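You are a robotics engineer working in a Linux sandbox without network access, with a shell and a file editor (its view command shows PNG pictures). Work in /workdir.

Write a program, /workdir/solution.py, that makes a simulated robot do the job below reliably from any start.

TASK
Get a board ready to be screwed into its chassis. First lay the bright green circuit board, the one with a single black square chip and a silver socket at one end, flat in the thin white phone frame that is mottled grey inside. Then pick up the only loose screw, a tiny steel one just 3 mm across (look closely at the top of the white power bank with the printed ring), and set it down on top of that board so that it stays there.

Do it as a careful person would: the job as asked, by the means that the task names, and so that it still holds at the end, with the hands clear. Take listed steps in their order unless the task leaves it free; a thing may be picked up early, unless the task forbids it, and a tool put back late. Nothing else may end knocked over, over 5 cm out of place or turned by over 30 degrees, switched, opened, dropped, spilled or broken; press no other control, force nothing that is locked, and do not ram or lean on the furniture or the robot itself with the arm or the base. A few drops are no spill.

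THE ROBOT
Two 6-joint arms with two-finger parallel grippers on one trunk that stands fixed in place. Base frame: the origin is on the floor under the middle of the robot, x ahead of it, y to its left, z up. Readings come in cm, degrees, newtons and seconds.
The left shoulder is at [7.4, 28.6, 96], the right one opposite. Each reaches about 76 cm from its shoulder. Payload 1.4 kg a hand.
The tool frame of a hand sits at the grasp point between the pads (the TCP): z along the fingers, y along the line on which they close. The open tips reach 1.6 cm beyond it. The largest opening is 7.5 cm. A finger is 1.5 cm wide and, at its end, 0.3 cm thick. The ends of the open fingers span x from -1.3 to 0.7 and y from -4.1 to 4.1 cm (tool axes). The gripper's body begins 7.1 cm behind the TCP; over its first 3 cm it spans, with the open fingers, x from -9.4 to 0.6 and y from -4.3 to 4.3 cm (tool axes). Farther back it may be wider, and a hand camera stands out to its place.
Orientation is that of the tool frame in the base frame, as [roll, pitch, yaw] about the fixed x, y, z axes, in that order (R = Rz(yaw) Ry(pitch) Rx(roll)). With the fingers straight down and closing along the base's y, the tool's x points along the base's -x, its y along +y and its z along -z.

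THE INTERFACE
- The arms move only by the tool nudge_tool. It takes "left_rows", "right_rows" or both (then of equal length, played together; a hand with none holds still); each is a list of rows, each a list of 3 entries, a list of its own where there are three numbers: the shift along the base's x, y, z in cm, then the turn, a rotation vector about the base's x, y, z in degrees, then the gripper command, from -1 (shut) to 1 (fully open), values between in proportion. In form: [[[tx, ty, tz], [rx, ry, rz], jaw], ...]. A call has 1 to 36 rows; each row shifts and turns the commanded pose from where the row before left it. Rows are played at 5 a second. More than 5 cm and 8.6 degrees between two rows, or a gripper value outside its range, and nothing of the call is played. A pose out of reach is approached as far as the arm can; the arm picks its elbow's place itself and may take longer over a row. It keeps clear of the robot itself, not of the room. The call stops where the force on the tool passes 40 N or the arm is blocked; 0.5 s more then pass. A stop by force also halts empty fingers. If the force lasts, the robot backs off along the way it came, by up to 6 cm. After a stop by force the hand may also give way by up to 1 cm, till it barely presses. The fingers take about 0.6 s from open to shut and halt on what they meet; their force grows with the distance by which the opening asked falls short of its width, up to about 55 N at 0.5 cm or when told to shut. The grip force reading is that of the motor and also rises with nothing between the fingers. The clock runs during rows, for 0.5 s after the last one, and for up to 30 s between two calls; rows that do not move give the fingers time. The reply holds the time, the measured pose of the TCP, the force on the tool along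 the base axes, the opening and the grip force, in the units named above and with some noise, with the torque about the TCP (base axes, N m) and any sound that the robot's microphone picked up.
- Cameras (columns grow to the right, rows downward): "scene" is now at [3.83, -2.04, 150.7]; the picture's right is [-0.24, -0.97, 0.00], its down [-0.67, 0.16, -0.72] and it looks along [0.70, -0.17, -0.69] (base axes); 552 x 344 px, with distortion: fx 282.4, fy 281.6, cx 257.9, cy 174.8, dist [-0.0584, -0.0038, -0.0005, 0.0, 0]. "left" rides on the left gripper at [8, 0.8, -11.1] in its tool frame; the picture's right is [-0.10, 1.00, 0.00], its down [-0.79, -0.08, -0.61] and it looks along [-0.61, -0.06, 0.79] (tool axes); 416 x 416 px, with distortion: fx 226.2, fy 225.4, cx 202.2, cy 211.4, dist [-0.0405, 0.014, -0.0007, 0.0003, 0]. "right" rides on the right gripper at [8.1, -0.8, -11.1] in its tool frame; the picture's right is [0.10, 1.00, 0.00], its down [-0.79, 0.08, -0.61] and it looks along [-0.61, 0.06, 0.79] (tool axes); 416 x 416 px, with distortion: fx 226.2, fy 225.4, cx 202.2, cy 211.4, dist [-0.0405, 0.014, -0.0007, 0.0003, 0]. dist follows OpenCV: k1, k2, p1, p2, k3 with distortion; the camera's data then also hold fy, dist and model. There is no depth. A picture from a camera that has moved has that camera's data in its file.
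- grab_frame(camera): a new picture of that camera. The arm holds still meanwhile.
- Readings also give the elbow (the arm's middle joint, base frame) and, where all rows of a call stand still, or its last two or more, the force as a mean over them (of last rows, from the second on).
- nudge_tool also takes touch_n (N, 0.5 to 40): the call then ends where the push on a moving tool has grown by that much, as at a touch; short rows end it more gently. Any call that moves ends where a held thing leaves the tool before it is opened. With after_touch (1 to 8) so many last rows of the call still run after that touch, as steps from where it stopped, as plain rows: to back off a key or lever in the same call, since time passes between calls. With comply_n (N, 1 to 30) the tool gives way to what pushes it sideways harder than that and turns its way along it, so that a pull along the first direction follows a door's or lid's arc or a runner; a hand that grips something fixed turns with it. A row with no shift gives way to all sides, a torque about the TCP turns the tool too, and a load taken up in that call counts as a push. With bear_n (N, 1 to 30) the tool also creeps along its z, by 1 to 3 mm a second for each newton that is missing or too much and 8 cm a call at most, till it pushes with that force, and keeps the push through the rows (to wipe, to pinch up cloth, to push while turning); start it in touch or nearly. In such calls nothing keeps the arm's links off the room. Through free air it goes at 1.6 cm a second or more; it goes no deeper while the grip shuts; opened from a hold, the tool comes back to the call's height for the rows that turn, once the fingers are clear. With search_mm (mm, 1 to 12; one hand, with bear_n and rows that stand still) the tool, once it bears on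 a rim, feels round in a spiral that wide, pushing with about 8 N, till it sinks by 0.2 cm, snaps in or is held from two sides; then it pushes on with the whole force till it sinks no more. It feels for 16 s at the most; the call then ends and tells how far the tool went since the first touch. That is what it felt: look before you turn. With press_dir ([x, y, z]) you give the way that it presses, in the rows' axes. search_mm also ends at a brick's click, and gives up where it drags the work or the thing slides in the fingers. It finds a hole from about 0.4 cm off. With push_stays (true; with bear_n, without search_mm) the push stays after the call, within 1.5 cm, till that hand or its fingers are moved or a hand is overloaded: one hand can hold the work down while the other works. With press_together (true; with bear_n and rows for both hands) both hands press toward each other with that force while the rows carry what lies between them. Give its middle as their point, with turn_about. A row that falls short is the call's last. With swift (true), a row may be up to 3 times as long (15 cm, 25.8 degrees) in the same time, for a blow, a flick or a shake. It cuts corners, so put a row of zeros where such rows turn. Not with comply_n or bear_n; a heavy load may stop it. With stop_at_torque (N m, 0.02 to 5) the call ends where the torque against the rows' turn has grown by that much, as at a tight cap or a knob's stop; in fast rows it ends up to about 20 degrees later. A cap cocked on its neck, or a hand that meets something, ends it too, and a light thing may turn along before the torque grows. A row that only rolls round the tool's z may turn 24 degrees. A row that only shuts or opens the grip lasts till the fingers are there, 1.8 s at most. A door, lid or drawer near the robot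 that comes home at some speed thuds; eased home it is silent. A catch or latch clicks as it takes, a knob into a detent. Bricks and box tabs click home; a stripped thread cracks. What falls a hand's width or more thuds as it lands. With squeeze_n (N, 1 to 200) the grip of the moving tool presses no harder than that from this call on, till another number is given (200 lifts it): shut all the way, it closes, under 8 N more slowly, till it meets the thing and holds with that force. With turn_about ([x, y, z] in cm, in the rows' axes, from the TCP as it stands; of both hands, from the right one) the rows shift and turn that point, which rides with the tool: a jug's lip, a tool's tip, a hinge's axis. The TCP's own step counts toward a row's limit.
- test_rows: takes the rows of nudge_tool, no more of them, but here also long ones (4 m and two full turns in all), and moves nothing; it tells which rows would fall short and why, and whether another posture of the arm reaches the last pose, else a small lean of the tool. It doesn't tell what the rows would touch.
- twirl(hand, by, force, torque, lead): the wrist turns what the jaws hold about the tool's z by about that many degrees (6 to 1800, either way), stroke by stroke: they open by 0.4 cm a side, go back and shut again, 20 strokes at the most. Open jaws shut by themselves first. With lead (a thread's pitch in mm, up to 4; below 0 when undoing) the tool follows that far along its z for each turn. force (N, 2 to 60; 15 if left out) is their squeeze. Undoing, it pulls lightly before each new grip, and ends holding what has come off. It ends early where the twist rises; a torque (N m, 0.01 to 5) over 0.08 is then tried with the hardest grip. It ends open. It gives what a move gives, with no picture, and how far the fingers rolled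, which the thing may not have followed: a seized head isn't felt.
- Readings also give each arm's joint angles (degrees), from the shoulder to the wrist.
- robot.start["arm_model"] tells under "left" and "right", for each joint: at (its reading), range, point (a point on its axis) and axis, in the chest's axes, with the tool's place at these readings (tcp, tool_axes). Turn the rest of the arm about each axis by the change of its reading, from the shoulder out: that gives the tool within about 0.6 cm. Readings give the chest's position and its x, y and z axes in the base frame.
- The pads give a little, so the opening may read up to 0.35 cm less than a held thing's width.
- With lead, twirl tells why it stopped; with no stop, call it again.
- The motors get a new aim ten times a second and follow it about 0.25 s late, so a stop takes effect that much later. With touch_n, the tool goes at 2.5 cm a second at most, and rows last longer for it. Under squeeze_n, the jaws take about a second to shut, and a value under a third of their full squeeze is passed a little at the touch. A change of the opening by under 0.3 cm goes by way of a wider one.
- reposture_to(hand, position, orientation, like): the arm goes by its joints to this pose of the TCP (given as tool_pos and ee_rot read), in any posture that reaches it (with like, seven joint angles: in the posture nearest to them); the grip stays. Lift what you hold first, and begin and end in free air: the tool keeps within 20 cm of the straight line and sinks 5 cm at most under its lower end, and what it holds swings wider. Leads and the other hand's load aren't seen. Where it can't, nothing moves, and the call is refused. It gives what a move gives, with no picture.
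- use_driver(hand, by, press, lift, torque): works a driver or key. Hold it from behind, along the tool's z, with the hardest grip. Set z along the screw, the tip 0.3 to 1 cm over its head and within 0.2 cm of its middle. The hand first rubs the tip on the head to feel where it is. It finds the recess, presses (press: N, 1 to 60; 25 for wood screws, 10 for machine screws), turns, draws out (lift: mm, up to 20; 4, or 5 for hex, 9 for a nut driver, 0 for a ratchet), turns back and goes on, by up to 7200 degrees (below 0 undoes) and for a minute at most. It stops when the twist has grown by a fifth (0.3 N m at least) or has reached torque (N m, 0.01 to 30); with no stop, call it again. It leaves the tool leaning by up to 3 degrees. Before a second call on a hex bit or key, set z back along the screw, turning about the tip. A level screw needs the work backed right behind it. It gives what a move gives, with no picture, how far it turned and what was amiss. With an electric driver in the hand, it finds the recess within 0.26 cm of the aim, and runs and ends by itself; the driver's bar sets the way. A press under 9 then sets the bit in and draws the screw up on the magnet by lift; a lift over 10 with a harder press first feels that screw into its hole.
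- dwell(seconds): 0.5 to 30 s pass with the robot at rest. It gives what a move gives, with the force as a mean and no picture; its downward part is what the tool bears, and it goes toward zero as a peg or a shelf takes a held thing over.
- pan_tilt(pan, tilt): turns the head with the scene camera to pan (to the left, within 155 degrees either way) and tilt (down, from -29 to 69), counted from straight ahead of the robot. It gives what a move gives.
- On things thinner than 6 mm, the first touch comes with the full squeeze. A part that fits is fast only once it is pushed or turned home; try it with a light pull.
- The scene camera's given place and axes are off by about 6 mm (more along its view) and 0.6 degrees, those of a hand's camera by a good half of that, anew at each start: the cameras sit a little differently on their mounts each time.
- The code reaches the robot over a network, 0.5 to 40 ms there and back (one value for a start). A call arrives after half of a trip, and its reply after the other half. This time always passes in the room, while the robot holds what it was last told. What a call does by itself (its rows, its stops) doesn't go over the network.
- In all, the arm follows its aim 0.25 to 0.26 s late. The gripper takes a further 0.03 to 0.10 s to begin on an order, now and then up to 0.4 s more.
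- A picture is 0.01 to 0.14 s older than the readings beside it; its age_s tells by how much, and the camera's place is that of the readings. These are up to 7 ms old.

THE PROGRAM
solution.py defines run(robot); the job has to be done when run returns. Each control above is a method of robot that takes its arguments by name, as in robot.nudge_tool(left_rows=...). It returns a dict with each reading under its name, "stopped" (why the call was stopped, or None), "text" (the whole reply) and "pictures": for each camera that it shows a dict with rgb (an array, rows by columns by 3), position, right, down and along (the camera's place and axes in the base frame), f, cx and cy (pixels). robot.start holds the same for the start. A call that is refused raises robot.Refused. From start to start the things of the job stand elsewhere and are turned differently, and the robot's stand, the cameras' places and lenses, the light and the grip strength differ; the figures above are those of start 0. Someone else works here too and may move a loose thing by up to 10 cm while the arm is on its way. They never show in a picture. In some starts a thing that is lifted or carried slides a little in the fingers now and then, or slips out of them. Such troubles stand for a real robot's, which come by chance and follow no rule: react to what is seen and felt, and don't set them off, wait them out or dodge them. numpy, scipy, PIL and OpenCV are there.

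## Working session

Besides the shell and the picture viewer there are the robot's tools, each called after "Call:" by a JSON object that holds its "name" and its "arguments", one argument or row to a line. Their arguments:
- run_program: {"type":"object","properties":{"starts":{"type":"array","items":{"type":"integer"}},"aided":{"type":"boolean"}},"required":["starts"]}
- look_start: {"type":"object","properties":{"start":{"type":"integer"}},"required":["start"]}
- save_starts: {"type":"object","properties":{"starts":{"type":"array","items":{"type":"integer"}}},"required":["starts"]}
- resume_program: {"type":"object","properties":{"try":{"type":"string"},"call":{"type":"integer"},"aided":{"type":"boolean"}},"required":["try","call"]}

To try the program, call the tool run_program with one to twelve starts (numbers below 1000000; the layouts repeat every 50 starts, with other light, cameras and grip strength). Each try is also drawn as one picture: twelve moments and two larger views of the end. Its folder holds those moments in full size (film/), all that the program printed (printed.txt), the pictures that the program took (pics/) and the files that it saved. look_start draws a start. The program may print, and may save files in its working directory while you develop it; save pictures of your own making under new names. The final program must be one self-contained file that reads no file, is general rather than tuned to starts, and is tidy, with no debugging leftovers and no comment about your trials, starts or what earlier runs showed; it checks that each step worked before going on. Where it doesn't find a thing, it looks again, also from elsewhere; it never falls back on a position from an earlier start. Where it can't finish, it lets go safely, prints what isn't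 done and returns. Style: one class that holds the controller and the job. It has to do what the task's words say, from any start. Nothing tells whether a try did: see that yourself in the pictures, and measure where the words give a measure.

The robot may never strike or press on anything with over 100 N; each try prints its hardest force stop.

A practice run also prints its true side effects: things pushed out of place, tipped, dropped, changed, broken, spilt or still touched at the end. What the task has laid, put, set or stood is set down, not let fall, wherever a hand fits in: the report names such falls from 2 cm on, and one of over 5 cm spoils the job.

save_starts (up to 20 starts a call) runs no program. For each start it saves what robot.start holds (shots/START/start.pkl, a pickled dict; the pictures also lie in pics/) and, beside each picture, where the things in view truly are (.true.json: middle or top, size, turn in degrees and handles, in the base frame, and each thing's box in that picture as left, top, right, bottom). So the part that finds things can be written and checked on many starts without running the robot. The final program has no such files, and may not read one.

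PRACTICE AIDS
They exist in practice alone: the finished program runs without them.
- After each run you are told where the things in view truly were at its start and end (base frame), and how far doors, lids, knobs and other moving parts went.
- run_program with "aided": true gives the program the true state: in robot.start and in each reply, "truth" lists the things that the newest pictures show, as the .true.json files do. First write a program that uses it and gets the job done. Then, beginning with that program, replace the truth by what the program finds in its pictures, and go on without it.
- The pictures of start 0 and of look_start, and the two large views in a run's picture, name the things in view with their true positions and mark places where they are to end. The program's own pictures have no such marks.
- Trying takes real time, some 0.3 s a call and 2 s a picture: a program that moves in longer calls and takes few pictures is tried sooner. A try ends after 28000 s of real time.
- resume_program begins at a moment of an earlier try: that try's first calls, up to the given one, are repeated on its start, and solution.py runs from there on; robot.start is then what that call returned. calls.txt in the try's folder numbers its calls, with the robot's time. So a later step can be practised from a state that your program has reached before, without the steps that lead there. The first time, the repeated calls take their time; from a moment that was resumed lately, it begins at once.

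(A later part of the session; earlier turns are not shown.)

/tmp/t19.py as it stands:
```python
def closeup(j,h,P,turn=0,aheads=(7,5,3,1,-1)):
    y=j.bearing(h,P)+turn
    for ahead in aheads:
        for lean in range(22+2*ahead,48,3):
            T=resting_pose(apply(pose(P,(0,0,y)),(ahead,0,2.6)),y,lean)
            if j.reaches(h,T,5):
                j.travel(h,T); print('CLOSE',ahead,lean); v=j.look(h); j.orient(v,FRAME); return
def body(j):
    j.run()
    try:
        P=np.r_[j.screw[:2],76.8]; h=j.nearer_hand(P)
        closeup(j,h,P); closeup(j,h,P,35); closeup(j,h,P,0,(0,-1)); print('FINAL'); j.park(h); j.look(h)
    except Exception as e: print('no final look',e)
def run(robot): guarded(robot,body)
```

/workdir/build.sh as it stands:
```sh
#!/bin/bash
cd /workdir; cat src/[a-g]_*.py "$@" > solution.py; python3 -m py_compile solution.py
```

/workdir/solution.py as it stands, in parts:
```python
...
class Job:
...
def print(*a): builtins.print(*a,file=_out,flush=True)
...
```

```bash
cd /workdir && cat src/f_screw.py
```

```text
    # ------------------------------------------------------------------ seeing the screw

    def chart(self, view, place, length, width):
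        """A picture redrawn as seen from straight above, on a level patch around a pose."""
        x, y = np.meshgrid(np.arange(-length / 2, length / 2, CELL), np.arange(-width / 2, width / 2, CELL))
        points = apply(place, np.stack([x, y, 0 * x], -1))
        pixels = self.project(view, points).astype(np.float32)
        rgb = cv2.remap(view.rgb, pixels, None, cv2.INTER_CUBIC).clip(0)
        red, green, blue = np.log(rgb + 20).transpose(2, 0, 1)
        return SimpleNamespace(points=points, rgb=rgb, red=red, green=green, blue=blue,
                               known=self.sample(view.free, pixels) > 0.99)

    @staticmethod
    def marks(image, known, fine=0.09, coarse=0.4):
        """What stands out from its surroundings at about the screw's size."""
        sharp, soft = (blur(image * known, sigma) / (blur(known, sigma) + 1e-6) for sigma in (fine, coarse))
        return (sharp - soft) * known

    @staticmethod
    def middle_of_peak(points, score):
        near = np.linalg.norm(points - points[np.unravel_index(score.argmax(), score.shape)], axis=-1) < 0.5
        return np.average(points[near], axis=0, weights=(score[near] - 0.4 * score.max()).clip(0))

    def specks_on_bank(self, view):
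        """How like the screw each spot is: darker than the case but warmer than its print, or a flaw in the display."""
        bank = self.places[BANK.name]
        chart = self.chart(view, raised(bank, BANK.height + SCREW.height / 2), BANK.length + 1, BANK.width + 1)
        known = chart.known & (distance_outside(BANK, bank, chart.points) < 0)
        for button in apply(bank, BUTTON.feet):
            known &= np.linalg.norm(chart.points - button, axis=-1) > 0.65
        require(known.mean() > 0.1, "the power bank is out of view")
        shade = blur(chart.green * known, 0.1)
        black = known & (blur(chart.green, 0.15) < np.median(shade[known]) - 1.3)
        dim = chart.green * known < grow(shade, 0.75) - 0.45
        white = ~grow(~known | black | (blur(dim, 0.4) > 0.35), 0.25)
        warm, dark = self.marks(chart.red - chart.blue, white), -self.marks(chart.green, white)
        score = warm - dark * (warm * dark).sum() / (dark * dark).sum()
        score = score / (1.48 * np.median(np.abs(score[white]))) * np.clip(dark / 0.15, 0, 1)
        score = score - 0.6 * around(score, 0.75).clip(0)
        level = np.where(grow(~known, 0.3), 1, chart.rgb.mean(-1) / np.median(chart.rgb[white]))
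        flaw = np.abs(blur(level - median_filter(level, (round(0.85 / CELL), 1)), 0.08))
        strip = cv2.erode(black.astype(np.uint8), np.ones((round(1.5 / CELL), round(0.4 / CELL))))
        display = (cv2.dilate(strip, np.ones((round(2.1 / CELL), round(1.6 / CELL)))) > 0) & ~grow(~known, 0.65)
        return chart.points, np.where(display, 70 * flaw, score)

    def specks_on_bench(self, view, centre, radius):
        """How like the screw each spot is: greyer than the plain brown wood all round it."""
        chart = self.chart(view, pose((*centre[:2], BENCH_HEIGHT + SCREW.height / 4)), 2 * radius, 2 * radius)
        clear, rays = ~grow(~chart.known, 0.5), view.camera[:3, 3] - chart.points
        for thing, share in itertools.product((BANK, FRAME), (0, 0.5, 1)):
            crossings = chart.points + rays * share * thing.height / rays[..., 2:]
            clear &= distance_outside(thing, self.places[thing.name], crossings) > 0.3
        require(clear.mean() > 0.1, "the bench is out of view")
        warm, grey = blur(chart.red - chart.blue, 0.15), blur(chart.blue - 0.8 * chart.red, 0.1)
        foreign = (np.abs(warm / np.median(warm[clear]) - 1) > 0.5) & clear
        plain = clear & (around(foreign, 0.75) == 0) & (blur(foreign, 1.0) < 0.1)
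        plain &= np.abs(chart.points - centre)[..., :2].max(-1) < radius - 0.7
        return chart.points, 110 * (grey - around(grey, 0.6)) * plain

    def specks_on_board(self):
        """How like the screw each spot of the board is: greyer than before, above all where the screw was last."""
        images, known = [], True
        for view in (self.bare_view, self.board_view):
            chart = self.chart(view, raised(view.board, BOARD.height), BOARD.length, BOARD.width)
            known &= chart.known & (distance_outside(BOARD, view.board, chart.points) < -0.25)
            images.append(chart.blue - 0.8 * chart.green)
        before, after = (self.marks(image, known, 0.11, 0.6) for image in images)
        warp = np.eye(2, 3, dtype=np.float32)
        with suppress(cv2.error):
            warp = cv2.findTransformECC(after, before, warp, cv2.MOTION_AFFINE)[1]
        before = cv2.warpAffine(before, warp, before.shape[::-1], flags=cv2.INTER_LINEAR | cv2.WARP_INVERSE_MAP)
        weight = 90 + 45 * np.exp(-np.linalg.norm((chart.points - self.screw)[..., :2], axis=-1) ** 2 / 4)
        return chart.points, weight * (after - 1.3 * grow(before, 0.1).clip(0)) * ~grow(~known, 0.1)

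    def orient(self, view, *things):
        """Correct a view by those of these things that it shows well enough."""
        for thing in things:
            with suppress(RuntimeError):
                self.spot(view, thing, radius=0)
        return view

    def search_bank(self, along):
        bank = self.places[BANK.name]
        hand, facing = self.nearer_hand(bank[:3, 3]), wrap(yaw_of(bank) - 90, 180)
        self.inspect(hand, BANK, facing, 18)
        ahead = apply(pose(self.places[BANK.name][:3, 3], (0, 0, facing)), (5, along, BANK.height + 3))
        self.travel(hand, resting_pose(ahead, facing + 2 * along, 34))
        return BANK, *self.specks_on_bank(self.orient(self.look(hand), BANK))

    def search_board(self, _):
        require(self.board_is_seated(), "the board has left its seat")
        return BOARD, *self.specks_on_board()

    def search_bench(self, point):
        hand = self.nearer_hand(point)
        self.park(other_hand(hand))
        self.travel(hand, self.viewpoint(hand, point))
        return None, *self.specks_on_bench(self.orient(self.look(hand), BANK, FRAME), point, 7.5)

    def find_screw(self):
        """Search outward from where the screw was last, till a speck leaves no doubt; else take the likeliest."""
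        def gap(thing, point):
            return distance_outside(thing, self.places[thing.name], point)

        last = self.screw if self.bare_view else self.places[BANK.name][:3, 3]
        searches = [(gap(BANK, last) + abs(along) / 10, self.search_bank, along) for along in (0, -5, 5)]
        if self.bare_view:
            searches.append((gap(FRAME, last), self.search_board, None))
        for step in itertools.product(range(-33, 34, 11), repeat=2):
            point = np.r_[last[:2] + step, BENCH_HEIGHT]
            if min(np.hypot(*step), gap(BANK, point) + 5, gap(FRAME, point) + 5) < 16:
                searches.append((np.hypot(*step) + 1, self.search_bench, point))
        best, found = 6, None
        for _, search, where in sorted(searches, key=lambda entry: entry[0]):
            with suppress(RuntimeError):
                support, points, score = search(where)
                for miss in self.misses:
                    score = score * np.where(np.linalg.norm((points - miss)[..., :2], axis=-1) < 0.7, 0.8, 1)
                if score.max() > best:
                    best, found = score.max(), (self.middle_of_peak(points, score), support)
            if best > 9:
                break
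        require(found, "the screw is nowhere to be seen")
        point, self.support = found
        self.screw = np.r_[point[:2], BENCH_HEIGHT + (self.support.height if self.support else 0)]

    def sight_screw(self, view, touching):
        """Find the screw again close to its last place.

        Fingers that touch the surface tell its true height. The screw's last place holds where their shadow hides
        it, or where it is faint and a second search has led here.
        """
        if self.support:
            points, score = self.specks_on_bank(self.orient(view, BANK))
        else:
            points, score = self.specks_on_bench(self.orient(view, BANK, FRAME), self.screw, 5)
        distance = np.linalg.norm((points - self.screw)[..., :2], axis=-1)
        score = score * (0.5 + 0.5 * np.exp(-distance ** 2 / 0.8)) * (distance < (1.5 if touching else 3.5))
        require(touching or score.max() > 4 or len(self.misses) > 1, "the screw is no longer where it was")
        if score.max() > (6 if touching else 3):
            self.screw = np.r_[self.middle_of_peak(points, score)[:2], self.screw[2]]
        ray = (view.camera[:3, 3] - self.screw) * [1, 1, 0] / (view.camera[2, 3] - self.screw[2])
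        return self.screw + touching * ray * (apply(view.hand, TIP_CORNERS)[:, 2].min() - self.screw[2])

    # ------------------------------------------------------------------ moving the screw

    def crowding(self, hand, target, opening):
        """How far fingers with this opening intrude on the things around their tips on their way down."""
        edges = apply(target, [(x - slope * rise, side * (opening / 2 + 0.45), -rise)
                               for x, slope in ((-0.5, 0.75), (0.7, 0))
                               for side in np.linspace(-1, 1, 7) for rise in np.arange(0, 3.1, 0.5)])
        way_up = apply(pose(turn=(0, 0, self.bearing(hand, target[:3, 3]))), (0.5, 0, 1))
        edges = np.concatenate([edges + height * way_up for height in (0, 1.4)])
        obstacles = [(thing, self.places[thing.name]) for thing in (BANK, FRAME)
                     if distance_outside(thing, self.places[thing.name], target[:3, 3]) > 0]
        obstacles += [(BUTTON, self.places[BANK.name] @ pose(foot)) for foot in BUTTON.feet]
        obstacles += [(SOCKET, self.places[BOARD.name] @ pose(SOCKET.foot))]
        gap = min(np.maximum(distance_outside(thing, place, edges), edges[:, 2] - place[2, 3] - thing.height).min()
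                  for thing, place in obstacles)
        return max(0, 0.4 - gap)

    def stance(self, hand, point, opening, least_lean=8):
        """The easiest way for the fingertips to rest around a point, and its cost."""
        best = SimpleNamespace(cost=np.inf, lean=np.inf)
        if not self.reaches(hand, resting_pose(point, self.bearing(hand, point), STEEPEST_LEAN), 3):
            return best
        for cost, turn, lean in sorted((0.3 * lean + abs(turn) / 10, turn, lean) for turn in range(-90, 91, 15)
                                       for lean in range(least_lean, STEEPEST_LEAN, 2)):
            yaw = self.bearing(hand, point) + turn
            target = resting_pose(point, yaw, lean)
            cost += 40 * self.crowding(hand, target, opening)
            if cost < best.cost:
                cost += self.strain(hand, target, 3)
                if cost < best.cost:
                    best = SimpleNamespace(cost=cost, yaw=yaw, lean=lean)
        return best

    def relay_spot(self):
        """A free spot on the bench beyond the bank's end, in the bank's axes, that both hands reach with ease."""
        def awkwardness(spot):
            point = apply(self.places[BANK.name], spot)
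            gap = min(distance_outside(thing, self.places[thing.name], point) for thing in (BANK, FRAME))
            return max(self.stretch(hand, point) for hand in HANDS) + 10 * max(0, 4 - gap)

        return min(itertools.product(range(-22, 23, 2), range(-6, 7, 2), [0]), key=awkwardness)

    def plan_screw(self):
        """The hand that takes the screw and where it puts it: on the board, or on the bench for the other hand.

        Fingers that lean far tend to flick the screw away, so a hand that would have to lets the other bring it.
        On the white bank the screw doesn't show from every side, so the hand that has found it there takes it.
        """
        leans = {hand: self.stance(hand, self.screw, SCREW.opening).lean for hand in HANDS}
        if self.support is BANK:
            leans[other_hand(self.nearer_hand(self.places[BANK.name][:3, 3]))] = np.inf
        plans = []
        for hand, (spot, cost) in itertools.product(HANDS, SCREW_SPOTS.items()):
            put = self.stance(hand, apply(self.places[BOARD.name], (*spot, BOARD.height)), SCREW.parting)
            plans.append((cost + put.cost + 12 * (leans[hand] > 20), hand, (*spot, BOARD.height), put.lean))
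        cost, hand, spot, lean = min(plans)
        require(cost < np.inf, "the board is out of reach")
        if leans[hand] > max(20, leans[other_hand(hand)] + 8):
            return other_hand(hand), BANK, self.relay_spot(), 0
        return hand, BOARD, spot, lean

    def pick_screw(self, hand, least_lean):
        """Close in by sight till the fingertips rest close on either side of the screw, and grip it.

        If the hand has to try again, it aims less deep after a grip on the head and deeper after any other.
        """
        def sight(touching=False):
            point = self.sight_screw(self.look(hand), touching)
            return resting_pose(apply(pose(point, (0, 0, stance.yaw)), (depth, 0, 0)), stance.yaw, stance.lean)

        arm = self.arms[hand]
        depth = arm.depth
        self.park(other_hand(hand))
        if self.support:
            self.inspect(hand, self.support)
        stance = self.stance(hand, self.screw, SCREW.opening, least_lean)
        require(stance.cost < np.inf, "the screw is out of reach")
        self.misses.append(self.screw)
        self.set_jaw(hand, SCREW.opening)
        target = self.approach(hand, resting_pose(self.screw, stance.yaw, stance.lean), (3,), sight)
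        require(self.crowding(hand, target, SCREW.opening) < 0.85, "the fingers have no room around the screw")
        creep = pose()
        for _ in range(4):
            short = inverse(creep)
            target = creep @ self.land(hand, short @ target, (0.18, 0.2), 1.6, lambda: short @ sight(True))
            landed = self.where(hand)
            self.set_jaw(hand, 0.9)
            self.stay_down(hand)
            if self.is_over(hand, target, (0.22, 0.25)):
                arm.depth = min(depth + 0.08, 0.16)
                self.grasp(hand, SCREW)
                if self.grip_reading(hand)[0] > SCREW.width / 2:
                    arm.depth = max(depth - 0.08, -0.08)
                self.misses.pop()
                return stance.lean
            creep = pose((self.where(hand) - landed)[:3, 3] * [1, 1, 0])
            self.set_jaw(hand, SCREW.opening)
            self.lift(hand, POISE_HEIGHT)
        require(False, "the fingers keep creeping away from the screw")

    def holds_shank(self, hand):
        """Whether the fingers have a firm hold on the screw's shank, as they can only while it stands on its head."""
        width, force = self.grip_reading(hand)
        return width < SCREW.width / 2 and (width > PAD_GIVE or force > 37)

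    def put_screw(self, hand, thing, spot, least_lean):
        """Carry the screw low over the bench, set the fingertips down on a spot in a thing's axes and let go.

        The fingertips creep outward as they come to bear, so they aim a little short.
        """
        def target():
            ahead = pose(apply(self.places[thing.name], spot), (0, 0, stance.yaw))
            return resting_pose(apply(ahead, (-CREEP, 0, 0)), stance.yaw, stance.lean)

        def sight():
            with suppress(RuntimeError):
                self.spot(self.look(hand), landmark, radius)
            require(self.holds(hand), "the screw has slipped from the fingers")
            return target()

        landmark, radius = (FRAME, 13) if thing is BOARD else (thing, 0)
        stance = self.stance(hand, apply(self.places[thing.name], spot), SCREW.parting, least_lean)
        require(stance.cost < np.inf, "the place for the screw is out of reach")
        try:
            self.rise(hand)
            self.land(hand, self.approach(hand, target(), (2.5,), sight), (1.0, 1.0), 1.6)
        except RuntimeError:
            if not self.holds(hand):
                self.screw, self.support = self.where(hand)[:3, 3], landmark
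            raise
        self.screw, self.support = self.where(hand)[:3, 3], landmark
        self.release(hand)

    def stand_screw_up(self):
        """Turn a screw that lies on its side onto its head by leaning the hand, one way and the other by turns."""
        self.find_screw()
        hand = self.nearer_hand(self.screw)
        before, after = (STEEPEST_LEAN - 3, 0) if sum(self.poor_grips) % 2 else (0, STEEPEST_LEAN - 1)
        self.pick_screw(hand, before)
        self.put_screw(hand, BANK, self.relay_spot(), after)

    def move_screw(self):
        """Carry the screw on once the grip is good; two poor grips in a row tell that it lies on its side."""
        hand, thing, spot, lean = self.plan_screw()
        if thing is BOARD and hand != self.board_view.name:
            self.inspect(hand, FRAME)
        self.bare_view = self.bare_view or self.board_view
        lean = self.pick_screw(hand, max(SHANK_LEAN, lean - 32))
        self.poor_grips.append(not self.holds_shank(hand))
        if self.poor_grips[-1] and sum(self.poor_grips) + len(self.troubles) < 10:
            self.release(hand)
            if sum(self.poor_grips[-2:]) == 2:
                self.stand_screw_up()
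        else:
            self.put_screw(hand, thing, spot, lean - 4)

    def set_screw(self):
        for _ in range(14):
            self.find_screw()
            if self.support is BOARD:
                return
            self.move_screw()
        require(False, "the screw keeps ending up elsewhere")
```

```bash
cd /workdir && cat > src/z_run.py <<'EOF'


def run(robot):
    Job(robot).run()
EOF
./build.sh src/z_run.py && wc -l solution.py && awk 'length>120' solution.py | wc -l && tail -25 solution.py && grep -n "^$" -A1 solution.py | grep -B1 -A1 "# ----" | head -40
python3 - <<'EOF'
import ast,re
src=open('/workdir/solution.py').read()
t=ast.parse(src)
names=[n.name for n in ast.walk(t) if isinstance(n,ast.FunctionDef)]
for n in names:
    if len(re.findall(r'\b'+n+r'\b',src))<2: print('unused fn',n)
for n in t.body:
    if isinstance(n,ast.Assign):
        nm=n.targets[0].id
        if len(re.findall(r'\b'+nm+r'\b',src))<2: print('unused const',nm)
    if isinstance(n,(ast.Import,ast.ImportFrom)):
        for a in n.names:
            nm=a.asname or a.name
            if len(re.findall(r'\b'+nm+r'\b',src))<2: print('unused import',nm)
# unused locals
for f in ast.walk(t):
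    if isinstance(f,ast.FunctionDef):
        st={n.id for n in ast.walk(f) if isinstance(n,ast.Name) and isinstance(n.ctx,ast.Store)}|{a.arg for a in f.args.args}
        ld={n.id for n in ast.walk(f) if isinstance(n,ast.Name) and isinstance(n.ctx,ast.Load)}
        u=st-ld-{'_','self'}
        if u: print(f.name,u)
EOF
ls runs | sed 's/.*start//' | sort -n | uniq | tr '\n' ' '
```

```text
1222 solution.py
0
        for _ in range(tries):
            done = 0
            try:
                self.let_go()
                for step in steps:
                    step()
                    done += 1
                break
            except (RuntimeError, self.robot.Refused) as trouble:
                print(f"Trouble: {trouble}.")
                self.troubles.append(str(trouble))
                if self.troubles.count(str(trouble)) > 5:
                    break
        return done

    def run(self):
        self.attempt([self.get_ready], 3)
        done = self.attempt([self.lay_board, self.set_screw], 20)
        for part in ("the board isn't laid in the frame", "the screw isn't set on the board")[done:]:
            print(f"Not done: {part}.")
        self.attempt([self.withdraw], 3)


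def run(robot):
    Job(robot).run()
138:
139-    # ------------------------------------------------------------------ kinematics
140:
--
239:
240-    # ------------------------------------------------------------------ motion
241:
--
416:
417-    # ------------------------------------------------------------------ pictures
418:
--
610:
611-    # ------------------------------------------------------------------ finding things
612:
--
711:
712-    # ------------------------------------------------------------------ the board
713:
--
862:
863-    # ------------------------------------------------------------------ seeing the screw
864:
--
1006:
1007-    # ------------------------------------------------------------------ moving the screw
1008:
--
1170:
1171-    # ------------------------------------------------------------------ the job
1172:
unused fn __init__
0 1 2 3 4 5 6 7 8 9 10 11 12 13 14 15 16 17 18 19 20 21 22 23 24 25 26 27 28 29 30 31 32 34 35 53 58 59 61 63 66 68 69 70 71 72 73 76 77 80 81 82 83 84 85 86 87 88 89 100 101 102 103 104 106 107 109 110 111 114 117 120 121 127 130 131 200 205 207 208 209 211 214 215 216 217 218 219 
```

Call:
{"name": "run_program", "arguments": {
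  "starts": [150,151,152,153,154,155,156,157,158,159,160,161]
}}

```text
start 150: the program ran to its end; ended at 290 s after 161 calls; force stops 0; side effects: none; picture: runs/053_start150/film.png
truly, at the start (base frame, cm): charging board middle [44.2, -21.7, 76.3], turned -178.0 degrees; white phone frame middle [68.2, -15.0, 76.3], turned 47.0 degrees; wireless power bank middle [52.9, 10.0, 76.9], turned 0.0 degrees; power bank button middle [55.4, 1.9, 77.9], slid to -0.0 (shut 0.0, open 0.2)
truly, at the end (base frame, cm): charging board middle [61.8, -13.1, 76.9], turned -131.0 degrees; white phone frame middle [61.9, -13.6, 76.3], turned 49.0 degrees; wireless power bank middle [52.9, 9.9, 76.9], turned 0.0 degrees
truly, parts that move: power bank button slides from 0 (shut) to 2 (open) mm: -0 at the start, -0 to -0 on the way, -0 at the end; hot plate dial turns from -50 (shut) to 50 (open) degrees: -50 at the start, -50 to -50 on the way, -50 at the end; charger lid turns from 0 (shut) to 105 (open) degrees: -0 at the start, -0 to -0 on the way, -0 at the end; charger power button slides from 0 (shut) to 2 (open) mm: -0 at the start, -0 to -0 on the way, -0 at the end; hot plate power button slides from 0 (shut) to 2 (open) mm: -0 at the start, -0 to -0 on the way, -0 at the end
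Trouble: the fingers missed the screw.

start 151: the program ran to its end; ended at 1066 s after 526 calls; force stops 0; side effects: loose screw tipped; picture: runs/053_start151/film.png
truly, at the start (base frame, cm): charging board middle [37.3, -7.1, 76.3], turned -167.0 degrees; white phone frame middle [53.7, -0.2, 76.3], turned -35.0 degrees; power bank button middle [45.4, 11.9, 77.9], slid to -0.0 (shut 0.0, open 0.2); wireless power bank middle [42.9, 20.0, 76.9], turned 0.0 degrees; red opened phone middle [63.5, 12.0, 76.4], turned -90.0 degrees
truly, at the end (base frame, cm): charging board middle [53.6, -0.1, 76.9], turned 146.0 degrees; white phone frame middle [53.8, -0.2, 76.3], turned -36.0 degrees; wireless power bank middle [42.9, 19.9, 76.9], turned 0.0 degrees; power bank button middle [45.4, 11.8, 77.9], slid to -0.0 (shut 0.0, open 0.2)
truly, parts that move: power bank button slides from 0 (shut) to 2 (open) mm: -0 at the start, -0 to -0 on the way, -0 at the end; hot plate dial turns from -50 (shut) to 50 (open) degrees: -50 at the start, -50 to -50 on the way, -50 at the end; charger lid turns from 0 (shut) to 105 (open) degrees: -0 at the start, -0 to -0 on the way, -0 at the end; hot plate power button slides from 0 (shut) to 2 (open) mm: -0 at the start, -0 to -0 on the way, -0 at the end; charger power button slides from 0 (shut) to 2 (open) mm: -0 at the start, -0 to -0 on the way, -0 at the end; alcohol spray bottle trigger turns from 0 (shut) to 20 (open) degrees: -0 at the start, -0 to -0 on the way, -0 at the end
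Trouble: the right hand stopped: stopped in row 8 (right hand): the held thing left the tool; the commanded pose is now the measured one.
Trouble: the right hand stopped: stopped in row 8 (right hand): the held thing left the tool; the commanded pose is now the measured one.
Trouble: the right hand stopped: stopped in row 6 (right hand): the held thing left the tool; the commanded pose is now the measured one.
Trouble: the screw is nowhere to be seen.
Trouble: the screw is nowhere to be seen.
Trouble: the screw is nowhere to be seen.
Trouble: the screw is nowhere to be seen.
Trouble: the screw is nowhere to be seen.
Trouble: the screw is nowhere to be seen.
Not done: the screw isn't set on the board.

start 152: the program ran to its end; ended at 171 s after 93 calls; force stops 0; side effects: none; picture: runs/053_start152/film.png
truly, at the start (base frame, cm): charging board middle [43.8, -22.4, 76.3], turned 109.0 degrees; white phone frame middle [56.0, -8.0, 76.3], turned 145.0 degrees; power bank button middle [55.4, 6.9, 77.9], slid to -0.0 (shut 0.0, open 0.2); wireless power bank middle [52.9, 15.0, 76.9], turned 0.0 degrees
truly, at the end (base frame, cm): charging board middle [55.8, -7.8, 76.9], turned 145.0 degrees; white phone frame middle [56.0, -8.0, 76.3], turned 145.0 degrees; wireless power bank middle [52.9, 14.9, 76.9], turned 0.0 degrees
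truly, parts that move: power bank button slides from 0 (shut) to 2 (open) mm: -0 at the start, -0 to -0 on the way, -0 at the end; hot plate dial turns from -50 (shut) to 50 (open) degrees: -50 at the start, -50 to -50 on the way, -50 at the end; charger lid turns from 0 (shut) to 105 (open) degrees: -0 at the start, -0 to -0 on the way, -0 at the end; hot plate power button slides from 0 (shut) to 2 (open) mm: -0 at the start, -0 to -0 on the way, -0 at the end; charger power button slides from 0 (shut) to 2 (open) mm: -0 at the start, -0 to -0 on the way, -0 at the end

start 153: the program ran to its end; ended at 222 s after 122 calls; force stops 0; side effects: none; picture: runs/053_start153/film.png
truly, at the start (base frame, cm): charging board middle [49.6, -23.9, 76.3], turned 64.0 degrees; white phone frame middle [55.8, -5.2, 76.3], turned 153.0 degrees; wireless power bank middle [47.9, 15.0, 76.9], turned 0.0 degrees; power bank button middle [50.4, 6.9, 77.9], slid to -0.0 (shut 0.0, open 0.2); red opened phone middle [68.5, 7.0, 76.4], turned -90.0 degrees
truly, at the end (base frame, cm): charging board middle [47.4, -7.6, 76.9], turned 154.0 degrees; white phone frame middle [47.3, -7.9, 76.3], turned 153.0 degrees; wireless power bank middle [47.9, 14.9, 76.9], turned 0.0 degrees
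truly, parts that move: power bank button slides from 0 (shut) to 2 (open) mm: -0 at the start, -0 to -0 on the way, -0 at the end; hot plate dial turns from -50 (shut) to 50 (open) degrees: -50 at the start, -50 to -50 on the way, -50 at the end; hot plate power button slides from 0 (shut) to 2 (open) mm: -0 at the start, -0 to -0 on the way, -0 at the end; charger lid turns from 0 (shut) to 105 (open) degrees: -0 at the start, -0 to -0 on the way, -0 at the end

start 154: the program ran to its end; ended at 1178 s after 504 calls; force stops 0; side effects: none; picture: runs/053_start154/film.png
truly, at the start (base frame, cm): charging board middle [53.5, -16.9, 76.3], turned -58.0 degrees; white phone frame middle [62.5, -3.6, 76.3], turned -16.0 degrees; wireless power bank middle [52.9, 15.0, 76.9], turned 0.0 degrees; power bank button middle [55.4, 6.9, 77.9], slid to -0.0 (shut 0.0, open 0.2)
truly, at the end (base frame, cm): charging board middle [63.0, -3.6, 76.9], turned -16.0 degrees; white phone frame middle [62.5, -3.9, 76.3], turned -15.0 degrees; wireless power bank middle [53.1, 15.4, 76.9], turned 0.0 degrees
truly, parts that move: power bank button slides from 0 (shut) to 2 (open) mm: -0 at the start, -0 to -0 on the way, -0 at the end; hot plate dial turns from -50 (shut) to 50 (open) degrees: -50 at the start, -50 to -50 on the way, -50 at the end; charger lid turns from 0 (shut) to 105 (open) degrees: -0 at the start, -0 to -0 on the way, -0 at the end; hot plate power button slides from 0 (shut) to 2 (open) mm: -0 at the start, -0 to -0 on the way, -0 at the end; charger power button slides from 0 (shut) to 2 (open) mm: -0 at the start, -0 to -0 on the way, -0 at the end; alcohol spray bottle trigger turns from 0 (shut) to 20 (open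) degrees: -0 at the start, -0 to -0 on the way, -0 at the end; right mat lid turns from 0 (shut) to 142 (open) degrees: -0 at the start, -0 to -0 on the way, -0 at the end
Trouble: the left hand stopped: stopped in row 15 (left hand): the held thing left the tool; the commanded pose is now the measured one.
Trouble: the screw is nowhere to be seen.
Trouble: the screw is nowhere to be seen.
Trouble: the screw is nowhere to be seen.
Trouble: the screw is nowhere to be seen.
Trouble: the screw is nowhere to be seen.
Trouble: the screw is nowhere to be seen.
Not done: the screw isn't set on the board.

start 155: the program ran to its end; ended at 248 s after 147 calls; force stops 0; side effects: none; picture: runs/053_start155/film.png
truly, at the start (base frame, cm): charging board middle [49.2, -19.9, 76.3], turned 150.0 degrees; white phone frame middle [56.6, -4.7, 76.3], turned -165.0 degrees; wireless power bank middle [47.9, 15.0, 76.9], turned 0.0 degrees; power bank button middle [50.4, 6.9, 77.9], slid to -0.0 (shut 0.0, open 0.2)
truly, at the end (base frame, cm): charging board middle [56.9, -3.9, 76.9], turned -166.0 degrees; white phone frame middle [56.6, -4.2, 76.3], turned -165.0 degrees; wireless power bank middle [47.9, 15.0, 76.9], turned 0.0 degrees; power bank button middle [50.4, 6.9, 77.9], slid to -0.0 (shut 0.0, open 0.2)
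truly, parts that move: power bank button slides from 0 (shut) to 2 (open) mm: -0 at the start, -0 to -0 on the way, -0 at the end; hot plate dial turns from -50 (shut) to 50 (open) degrees: -50 at the start, -50 to -50 on the way, -50 at the end; charger lid turns from 0 (shut) to 105 (open) degrees: -0 at the start, -0 to -0 on the way, -0 at the end; hot plate power button slides from 0 (shut) to 2 (open) mm: -0 at the start, -0 to -0 on the way, -0 at the end; charger power button slides from 0 (shut) to 2 (open) mm: -0 at the start, -0 to -0 on the way, -0 at the end
Trouble: the frame is no longer where it was.

start 156: the program ran to its end; ended at 210 s after 102 calls; force stops 0; side effects: none; picture: runs/053_start156/film.png
truly, at the start (base frame, cm): charging board middle [47.6, -18.7, 76.3], turned -64.0 degrees; white phone frame middle [64.8, -8.8, 76.3], turned -108.0 degrees; wireless power bank middle [47.9, 15.0, 76.9], turned 0.0 degrees; power bank button middle [50.4, 6.9, 77.9], slid to -0.0 (shut 0.0, open 0.2); red opened phone middle [68.5, 7.0, 76.4], turned -90.0 degrees
truly, at the end (base frame, cm): charging board middle [59.8, -6.1, 76.9], turned -109.0 degrees; white phone frame middle [59.9, -6.3, 76.3], turned -108.0 degrees; wireless power bank middle [47.9, 15.0, 76.9], turned 0.0 degrees
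truly, parts that move: power bank button slides from 0 (shut) to 2 (open) mm: -0 at the start, -0 to -0 on the way, -0 at the end; hot plate dial turns from -50 (shut) to 50 (open) degrees: -50 at the start, -50 to -50 on the way, -50 at the end; hot plate power button slides from 0 (shut) to 2 (open) mm: -0 at the start, -0 to -0 on the way, -0 at the end; charger lid turns from 0 (shut) to 105 (open) degrees: -0 at the start, -0 to -0 on the way, -0 at the end; charger power button slides from 0 (shut) to 2 (open) mm: -0 at the start, -0 to -0 on the way, -0 at the end
Trouble: the right hand's camera doesn't find the frame.

start 157: the program ran to its end; ended at 315 s after 184 calls; force stops 0; side effects: none; picture: runs/053_start157/film.png
truly, at the start (base frame, cm): charging board middle [58.9, -24.5, 76.3], turned 177.0 degrees; white phone frame middle [67.5, -8.5, 76.3], turned 86.0 degrees; wireless power bank middle [52.9, 15.0, 76.9], turned 0.0 degrees; power bank button middle [55.4, 6.9, 77.9], slid to -0.0 (shut 0.0, open 0.2)
truly, at the end (base frame, cm): charging board middle [67.7, -8.4, 76.9], turned -94.0 degrees; white phone frame middle [67.5, -8.5, 76.3], turned 86.0 degrees; wireless power bank middle [52.9, 14.8, 76.9], turned 0.0 degrees
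truly, parts that move: power bank button slides from 0 (shut) to 2 (open) mm: -0 at the start, -0 to -0 on the way, -0 at the end; hot plate dial turns from -50 (shut) to 50 (open) degrees: -50 at the start, -50 to -50 on the way, -50 at the end; hot plate power button slides from 0 (shut) to 2 (open) mm: -0 at the start, -0 to -0 on the way, -0 at the end; charger lid turns from 0 (shut) to 105 (open) degrees: -0 at the start, -0 to -0 on the way, -0 at the end; charger power button slides from 0 (shut) to 2 (open) mm: -0 at the start, -0 to -0 on the way, -0 at the end

start 158: the program ran to its end; ended at 293 s after 170 calls; force stops 0; side effects: none; picture: runs/053_start158/film.png
truly, at the start (base frame, cm): charging board middle [40.8, -30.0, 76.3], turned -30.0 degrees; white phone frame middle [43.8, -10.6, 76.3], turned 44.0 degrees; wireless power bank middle [47.9, 10.0, 76.9], turned 0.0 degrees; power bank button middle [50.4, 1.9, 77.9], slid to -0.0 (shut 0.0, open 0.2); red opened phone middle [68.5, 2.0, 76.4], turned -90.0 degrees
truly, at the end (base frame, cm): charging board middle [43.6, -10.5, 76.9], turned 44.0 degrees; white phone frame middle [43.8, -10.6, 76.3], turned 44.0 degrees; wireless power bank middle [48.1, 10.5, 76.9], turned 0.0 degrees
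truly, parts that move: power bank button slides from 0 (shut) to 2 (open) mm: -0 at the start, -0 to -0 on the way, -0 at the end; hot plate dial turns from -50 (shut) to 50 (open) degrees: -50 at the start, -50 to -50 on the way, -50 at the end; charger lid turns from 0 (shut) to 105 (open) degrees: -0 at the start, -0 to -0 on the way, -0 at the end; hot plate power button slides from 0 (shut) to 2 (open) mm: -0 at the start, -0 to -0 on the way, -0 at the end
Trouble: the fingers missed the screw.

start 159: the program ran to its end; ended at 241 s after 120 calls; force stops 0; side effects: none; picture: runs/053_start159/film.png
truly, at the start (base frame, cm): charging board middle [41.1, -3.6, 76.3], turned -122.0 degrees; white phone frame middle [65.4, 0.0, 76.3], turned -23.0 degrees; wireless power bank middle [47.9, 20.0, 76.9], turned 0.0 degrees; power bank button middle [50.4, 11.9, 77.9], slid to -0.0 (shut 0.0, open 0.2); red opened phone middle [68.5, 12.0, 76.4], turned -90.0 degrees
truly, at the end (base frame, cm): charging board middle [64.0, 0.6, 76.9], turned -23.0 degrees; white phone frame middle [65.5, 0.1, 76.3], turned -23.0 degrees; wireless power bank middle [47.9, 20.0, 76.9], turned 0.0 degrees; power bank button middle [50.4, 11.9, 77.9], slid to -0.0 (shut 0.0, open 0.2)
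truly, parts that move: power bank button slides from 0 (shut) to 2 (open) mm: -0 at the start, -0 to -0 on the way, -0 at the end; hot plate dial turns from -50 (shut) to 50 (open) degrees: -50 at the start, -50 to -50 on the way, -50 at the end; hot plate power button slides from 0 (shut) to 2 (open) mm: -0 at the start, -0 to -0 on the way, -0 at the end; charger lid turns from 0 (shut) to 105 (open) degrees: -0 at the start, -0 to -0 on the way, -0 at the end; alcohol spray bottle trigger turns from 0 (shut) to 20 (open) degrees: -0 at the start, -0 to -0 on the way, -0 at the end

start 160: the program ran to its end; ended at 362 s after 199 calls; force stops 0; side effects: none; picture: runs/053_start160/film.png
truly, at the start (base frame, cm): charging board middle [42.5, -17.8, 76.3], turned 171.0 degrees; white phone frame middle [69.4, -8.6, 76.3], turned -107.0 degrees; wireless power bank middle [52.9, 15.0, 76.9], turned 0.0 degrees; power bank button middle [55.4, 6.9, 77.9], slid to -0.0 (shut 0.0, open 0.2)
truly, at the end (base frame, cm): charging board middle [69.3, -8.9, 76.9], turned -108.0 degrees; white phone frame middle [69.4, -8.6, 76.3], turned -107.0 degrees; wireless power bank middle [52.9, 15.0, 76.9], turned 0.0 degrees
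truly, parts that move: power bank button slides from 0 (shut) to 2 (open) mm: -0 at the start, -0 to -0 on the way, -0 at the end; hot plate dial turns from -50 (shut) to 50 (open) degrees: -50 at the start, -50 to -50 on the way, -50 at the end; charger lid turns from 0 (shut) to 105 (open) degrees: -0 at the start, -0 to -0 on the way, -0 at the end; hot plate power button slides from 0 (shut) to 2 (open) mm: -0 at the start, -0 to -0 on the way, -0 at the end; charger power button slides from 0 (shut) to 2 (open) mm: -0 at the start, -0 to -0 on the way, -0 at the end

start 161: the program ran to its end; ended at 175 s after 91 calls; force stops 0; side effects: none; picture: runs/053_start161/film.png
truly, at the start (base frame, cm): charging board middle [36.4, -16.1, 76.3], turned -80.0 degrees; white phone frame middle [57.6, -11.0, 76.3], turned 105.0 degrees; power bank button middle [45.4, 6.9, 77.9], slid to -0.0 (shut 0.0, open 0.2); wireless power bank middle [42.9, 15.0, 76.9], turned 0.0 degrees; red opened phone middle [63.5, 7.0, 76.4], turned -90.0 degrees
truly, at the end (base frame, cm): charging board middle [57.6, -11.2, 76.9], turned -76.0 degrees; white phone frame middle [57.6, -11.0, 76.3], turned 105.0 degrees; wireless power bank middle [42.9, 14.9, 76.9], turned 0.0 degrees
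truly, parts that move: power bank button slides from 0 (shut) to 2 (open) mm: -0 at the start, -0 to -0 on the way, -0 at the end; hot plate dial turns from -50 (shut) to 50 (open) degrees: -50 at the start, -50 to -50 on the way, -50 at the end; charger lid turns from 0 (shut) to 105 (open) degrees: -0 at the start, -0 to -0 on the way, -0 at the end; charger power button slides from 0 (shut) to 2 (open) mm: -0 at the start, -0 to -0 on the way, -0 at the end; hot plate power button slides from 0 (shut) to 2 (open) mm: -0 at the start, -0 to -0 on the way, -0 at the end
```

View /workdir/runs/053_start154/film.png

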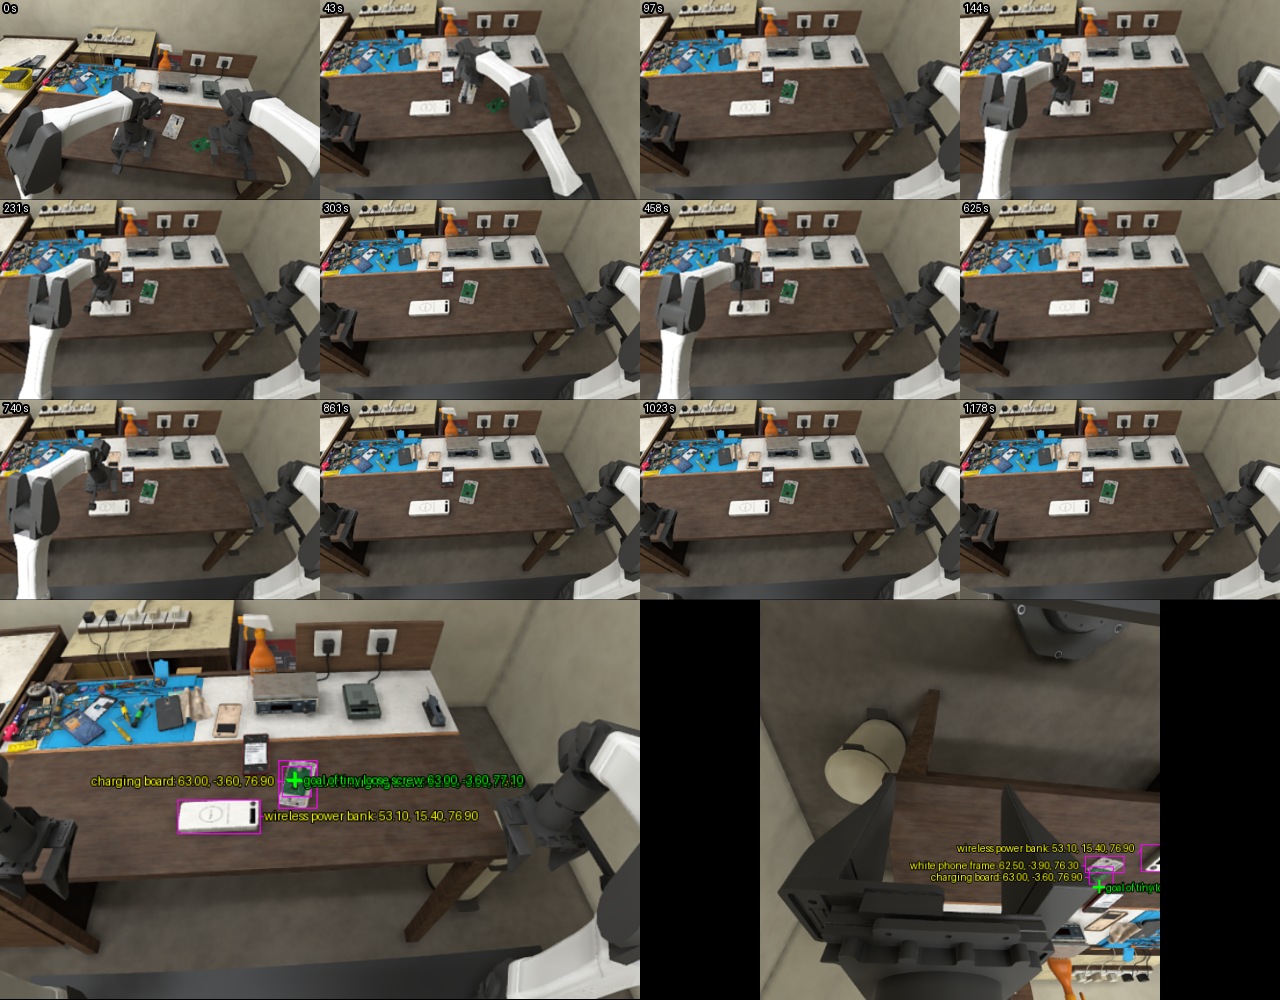

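```bash
cd /workdir/runs/053_start154 && ls | head; ls pics | wc -l; ls pics | head -80 | tr '\n' ' '; echo; sed -n 60,150p calls.txt | cut -c1-170
```

```text
calls.txt
film
film.png
pics
printed.txt
solution.py
336
000_left.json 000_left.png 000_right.json 000_right.png 000_scene.json 000_scene.png 011_scene.json 011_scene.png 014_right.json 014_right.png 017_right.json 017_right.png 019_right.json 019_right.png 024_right.json 024_right.png 026_right.json 026_right.png 036_right.json 036_right.png 041_right.json 041_right.png 057_right.json 057_right.png 062_left.json 062_left.png 065_left.json 065_left.png 068_left.json 068_left.png 070_left.json 070_left.png 074_left.json 074_left.png 083_left.json 083_left.png 093_left.json 093_left.png 105_left.json 105_left.png 111_left.json 111_left.png 130_right.json 130_right.png 132_right.json 132_right.png 136_left.json 136_left.png 138_left.json 138_left.png 141_left.json 141_left.png 143_left.json 143_left.png 146_left.json 146_left.png 158_left.json 158_left.png 169_left.json 169_left.png 181_left.json 181_left.png 190_left.json 190_left.png 201_scene.json 201_scene.png 203_right.json 203_right.png 205_right.json 205_right.png 207_right.json 207_right.png 211_left.json 211_left.png 213_left.json 213_left.png 215_left.json 215_left.png 217_left.json 217_left.png 
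60 126.3 s nudge_tool
61 127.2 s nudge_tool
62 128.2 s nudge_tool
63 129.1 s nudge_tool
64 130.0 s nudge_tool
65 130.9 s nudge_tool
66 130.9 s grab_frame
67 132.6 s nudge_tool
68 136.2 s nudge_tool
69 137.5 s nudge_tool
70 138.4 s nudge_tool
71 139.3 s nudge_tool
72 140.2 s nudge_tool
73 141.2 s nudge_tool
74 142.1 s nudge_tool
75 142.1 s grab_frame
76 143.8 s nudge_tool
77 147.1 s nudge_tool
78 150.4 s nudge_tool
79 151.8 s nudge_tool
80 152.7 s nudge_tool
81 153.6 s nudge_tool
82 154.5 s nudge_tool
83 155.4 s nudge_tool
84 156.4 s nudge_tool
85 156.4 s grab_frame
86 158.7 s nudge_tool
87 160.0 s nudge_tool
88 161.8 s nudge_tool
89 166.3 s nudge_tool
90 166.3 s grab_frame
91 170.4 s nudge_tool
92 171.7 s nudge_tool
93 172.6 s nudge_tool
94 173.6 s nudge_tool
95 174.5 s nudge_tool
96 175.4 s nudge_tool
97 176.3 s nudge_tool
98 177.2 s nudge_tool
99 178.2 s nudge_tool
100 179.5 s nudge_tool
101 181.4 s nudge_tool
102 182.9 s nudge_tool
103 184.5 s nudge_tool
104 190.8 s nudge_tool
105 196.3 s nudge_tool
106 196.3 s grab_frame
107 198.2 s nudge_tool
108 198.2 s grab_frame
109 204.0 s nudge_tool
110 208.7 s nudge_tool
111 208.7 s grab_frame
112 211.2 s nudge_tool
113 211.3 s grab_frame
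114 218.9 s nudge_tool
115 218.9 s grab_frame
116 221.6 s nudge_tool
117 221.6 s grab_frame
118 225.8 s nudge_tool
119 227.3 s nudge_tool
120 227.3 s grab_frame
121 230.8 s nudge_tool
122 233.9 s nudge_tool
123 237.0 s nudge_tool
124 238.3 s nudge_tool
125 239.3 s nudge_tool
126 240.2 s nudge_tool
127 241.1 s nudge_tool
128 242.0 s nudge_tool
129 242.9 s nudge_tool
130 242.9 s grab_frame
131 244.6 s nudge_tool
132 248.2 s nudge_tool
133 251.5 s nudge_tool
134 252.8 s nudge_tool
135 253.7 s nudge_tool
136 254.7 s nudge_tool
137 255.6 s nudge_tool
138 256.5 s nudge_tool
139 257.4 s nudge_tool
140 257.4 s grab_frame
141 259.9 s nudge_tool
142 261.2 s nudge_tool
143 262.7 s nudge_tool
144 266.1 s nudge_tool
145 267.4 s nudge_tool
146 268.3 s nudge_tool
147 269.2 s nudge_tool
148 270.1 s nudge_tool
149 271.1 s nudge_tool
150 272.0 s nudge_tool
```

```bash
cd /workdir && cp solution.py final_v1.py && ./build.sh src/dev.py /tmp/t19.py && cat tools/story.py && sed -n 150,260p runs/053_start154/calls.txt | awk '{printf "%s:%s:%s ", $1,$2,substr($4,1,1)}'
```

```text
import sys,glob,re
for d in sorted(glob.glob(f'/workdir/runs/{sys.argv[1]}*'),key=lambda d:int(d.split('start')[1])):
    ev=[]; k=0
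    for l in open(d+'/out.txt').read().splitlines():
        m=re.search(r'look#(\d+)',l)
        if m: k=m[1]
        if l.startswith('Trouble'): ev.append('!'+re.sub(r'(the |hand |stopped|\(.*\)|; .*)','',l[9:])[:34].strip(' .:'))
        elif l.startswith(('TOSS','STANDUP','Not done','Traceback')): ev.append(l.replace('STANDUP ','UP'))
        elif l.startswith('STATE'): ev.append('t'+l.split()[-1])
        elif l.startswith('FOUND'): v=re.findall(r'-?\d+\.\d*',l); ev.append('#%s %s(%.0f,%.0f)'%(k,l.split()[-1][:2],float(v[0]),float(v[1])))
        elif 'PICKED' in l: ev.append('P%s%s %s/%.0f'%(l.split()[3],l.split()[2],l.split(' op ')[1].split()[0],float(l.split(' op ')[1].split()[1])))
    print(d[14:],' '.join(ev)[:int(sys.argv[2]) if len(sys.argv)>2 else 1500]); print()
150:272.0:n 151:272.0:g 152:273.7:n 153:277.0:n 154:278.3:n 155:279.2:n 156:280.2:n 157:281.1:n 158:282.0:n 159:282.9:n 160:282.9:g 161:285.2:n 162:286.5:n 163:288.6:n 164:292.0:n 165:293.7:n 166:295.6:n 167:301.6:n 168:302.6:p 169:302.6:g 170:308.9:n 171:308.9:g 172:310.8:n 173:310.8:g 174:312.9:n 175:312.9:g 176:319.5:n 177:324.2:n 178:324.2:g 179:326.9:n 180:326.9:g 181:329.4:n 182:329.4:g 183:331.9:n 184:331.9:g 185:334.3:n 186:334.3:g 187:337.0:n 188:337.0:g 189:338.6:n 190:343.8:n 191:349.7:n 192:349.7:g 193:352.1:n 194:352.1:g 195:357.8:n 196:363.7:n 197:363.7:g 198:369.8:n 199:374.5:n 200:374.6:g 201:379.5:n 202:384.6:n 203:384.6:g 204:389.9:n 205:396.3:n 206:396.3:g 207:402.7:n 208:409.1:n 209:409.1:g 210:411.5:n 211:411.5:g 212:415.1:n 213:415.1:g 214:417.5:n 215:417.5:g 216:420.2:n 217:420.2:g 218:423.9:n 219:423.9:g 220:426.4:n 221:426.4:g 222:429.1:n 223:429.1:g 224:432.1:n 225:433.1:p 226:433.1:g 227:439.3:n 228:439.3:g 229:441.1:n 230:441.1:g 231:447.5:n 232:453.5:n 233:453.5:g 234:455.8:n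 235:455.8:g 236:458.4:n 237:458.4:g 238:460.7:n 239:460.7:g 240:463.1:n 241:463.1:g 242:465.6:n 243:465.6:g 244:468.4:n 245:468.4:g 246:471.0:n 247:471.1:g 248:476.8:n 249:482.1:n 250:482.1:g 251:487.8:n 252:493.5:n 253:493.5:g 254:499.5:n 255:504.6:n 256:504.6:g 257:509.9:n 258:515.0:n 259:515.0:g 260:520.2:n 
```

Call:
{"name": "run_program", "arguments": {
  "starts": [151,154],
  "aided": true
}}

```text
start 151: the program ran to its end; ended at 451 s after 252 calls; force stops 0; side effects: none; picture: runs/054_start151/film.png
truly, at the start (base frame, cm): charging board middle [37.3, -7.1, 76.3], turned -167.0 degrees; white phone frame middle [53.7, -0.2, 76.3], turned -35.0 degrees; power bank button middle [45.4, 11.9, 77.9], slid to -0.0 (shut 0.0, open 0.2); wireless power bank middle [42.9, 20.0, 76.9], turned 0.0 degrees; red opened phone middle [63.5, 12.0, 76.4], turned -90.0 degrees
truly, at the end (base frame, cm): charging board middle [54.5, -0.3, 76.9], turned 145.0 degrees; white phone frame middle [54.8, -0.3, 76.3], turned -36.0 degrees; wireless power bank middle [42.9, 20.0, 76.9], turned 0.0 degrees
truly, parts that move: power bank button slides from 0 (shut) to 2 (open) mm: -0 at the start, -0 to -0 on the way, -0 at the end; hot plate dial turns from -50 (shut) to 50 (open) degrees: -50 at the start, -50 to -50 on the way, -50 at the end; charger lid turns from 0 (shut) to 105 (open) degrees: -0 at the start, -0 to -0 on the way, -0 at the end; hot plate power button slides from 0 (shut) to 2 (open) mm: -0 at the start, -0 to -0 on the way, -0 at the end; alcohol spray bottle trigger turns from 0 (shut) to 20 (open) degrees: -0 at the start, -0 to -0 on the way, -0 at the end

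start 154: the program ran to its end; ended at 836 s after 456 calls; force stops 0; side effects: loose screw tipped; bank key was changed; bank key was pressed out of turn; picture: runs/054_start154/film.png
truly, at the start (base frame, cm): charging board middle [53.5, -16.9, 76.3], turned -58.0 degrees; white phone frame middle [62.5, -3.6, 76.3], turned -16.0 degrees; wireless power bank middle [52.9, 15.0, 76.9], turned 0.0 degrees; power bank button middle [55.4, 6.9, 77.9], slid to -0.0 (shut 0.0, open 0.2)
truly, at the end (base frame, cm): charging board middle [69.3, -3.6, 76.9], turned -18.0 degrees; white phone frame middle [69.5, -3.8, 76.3], turned -17.0 degrees; wireless power bank middle [52.8, 14.8, 76.9], turned 0.0 degrees
truly, parts that move: power bank button slides from 0 (shut) to 2 (open) mm: -0 at the start, -0 to -0 on the way, -0 at the end; hot plate dial turns from -50 (shut) to 50 (open) degrees: -50 at the start, -50 to -50 on the way, -50 at the end; charger lid turns from 0 (shut) to 105 (open) degrees: -0 at the start, -0 to -0 on the way, -0 at the end; hot plate power button slides from 0 (shut) to 2 (open) mm: -0 at the start, -0 to -0 on the way, -0 at the end; alcohol spray bottle trigger turns from 0 (shut) to 20 (open) degrees: -0 at the start, -0 to -0 on the way, -0 at the end
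```

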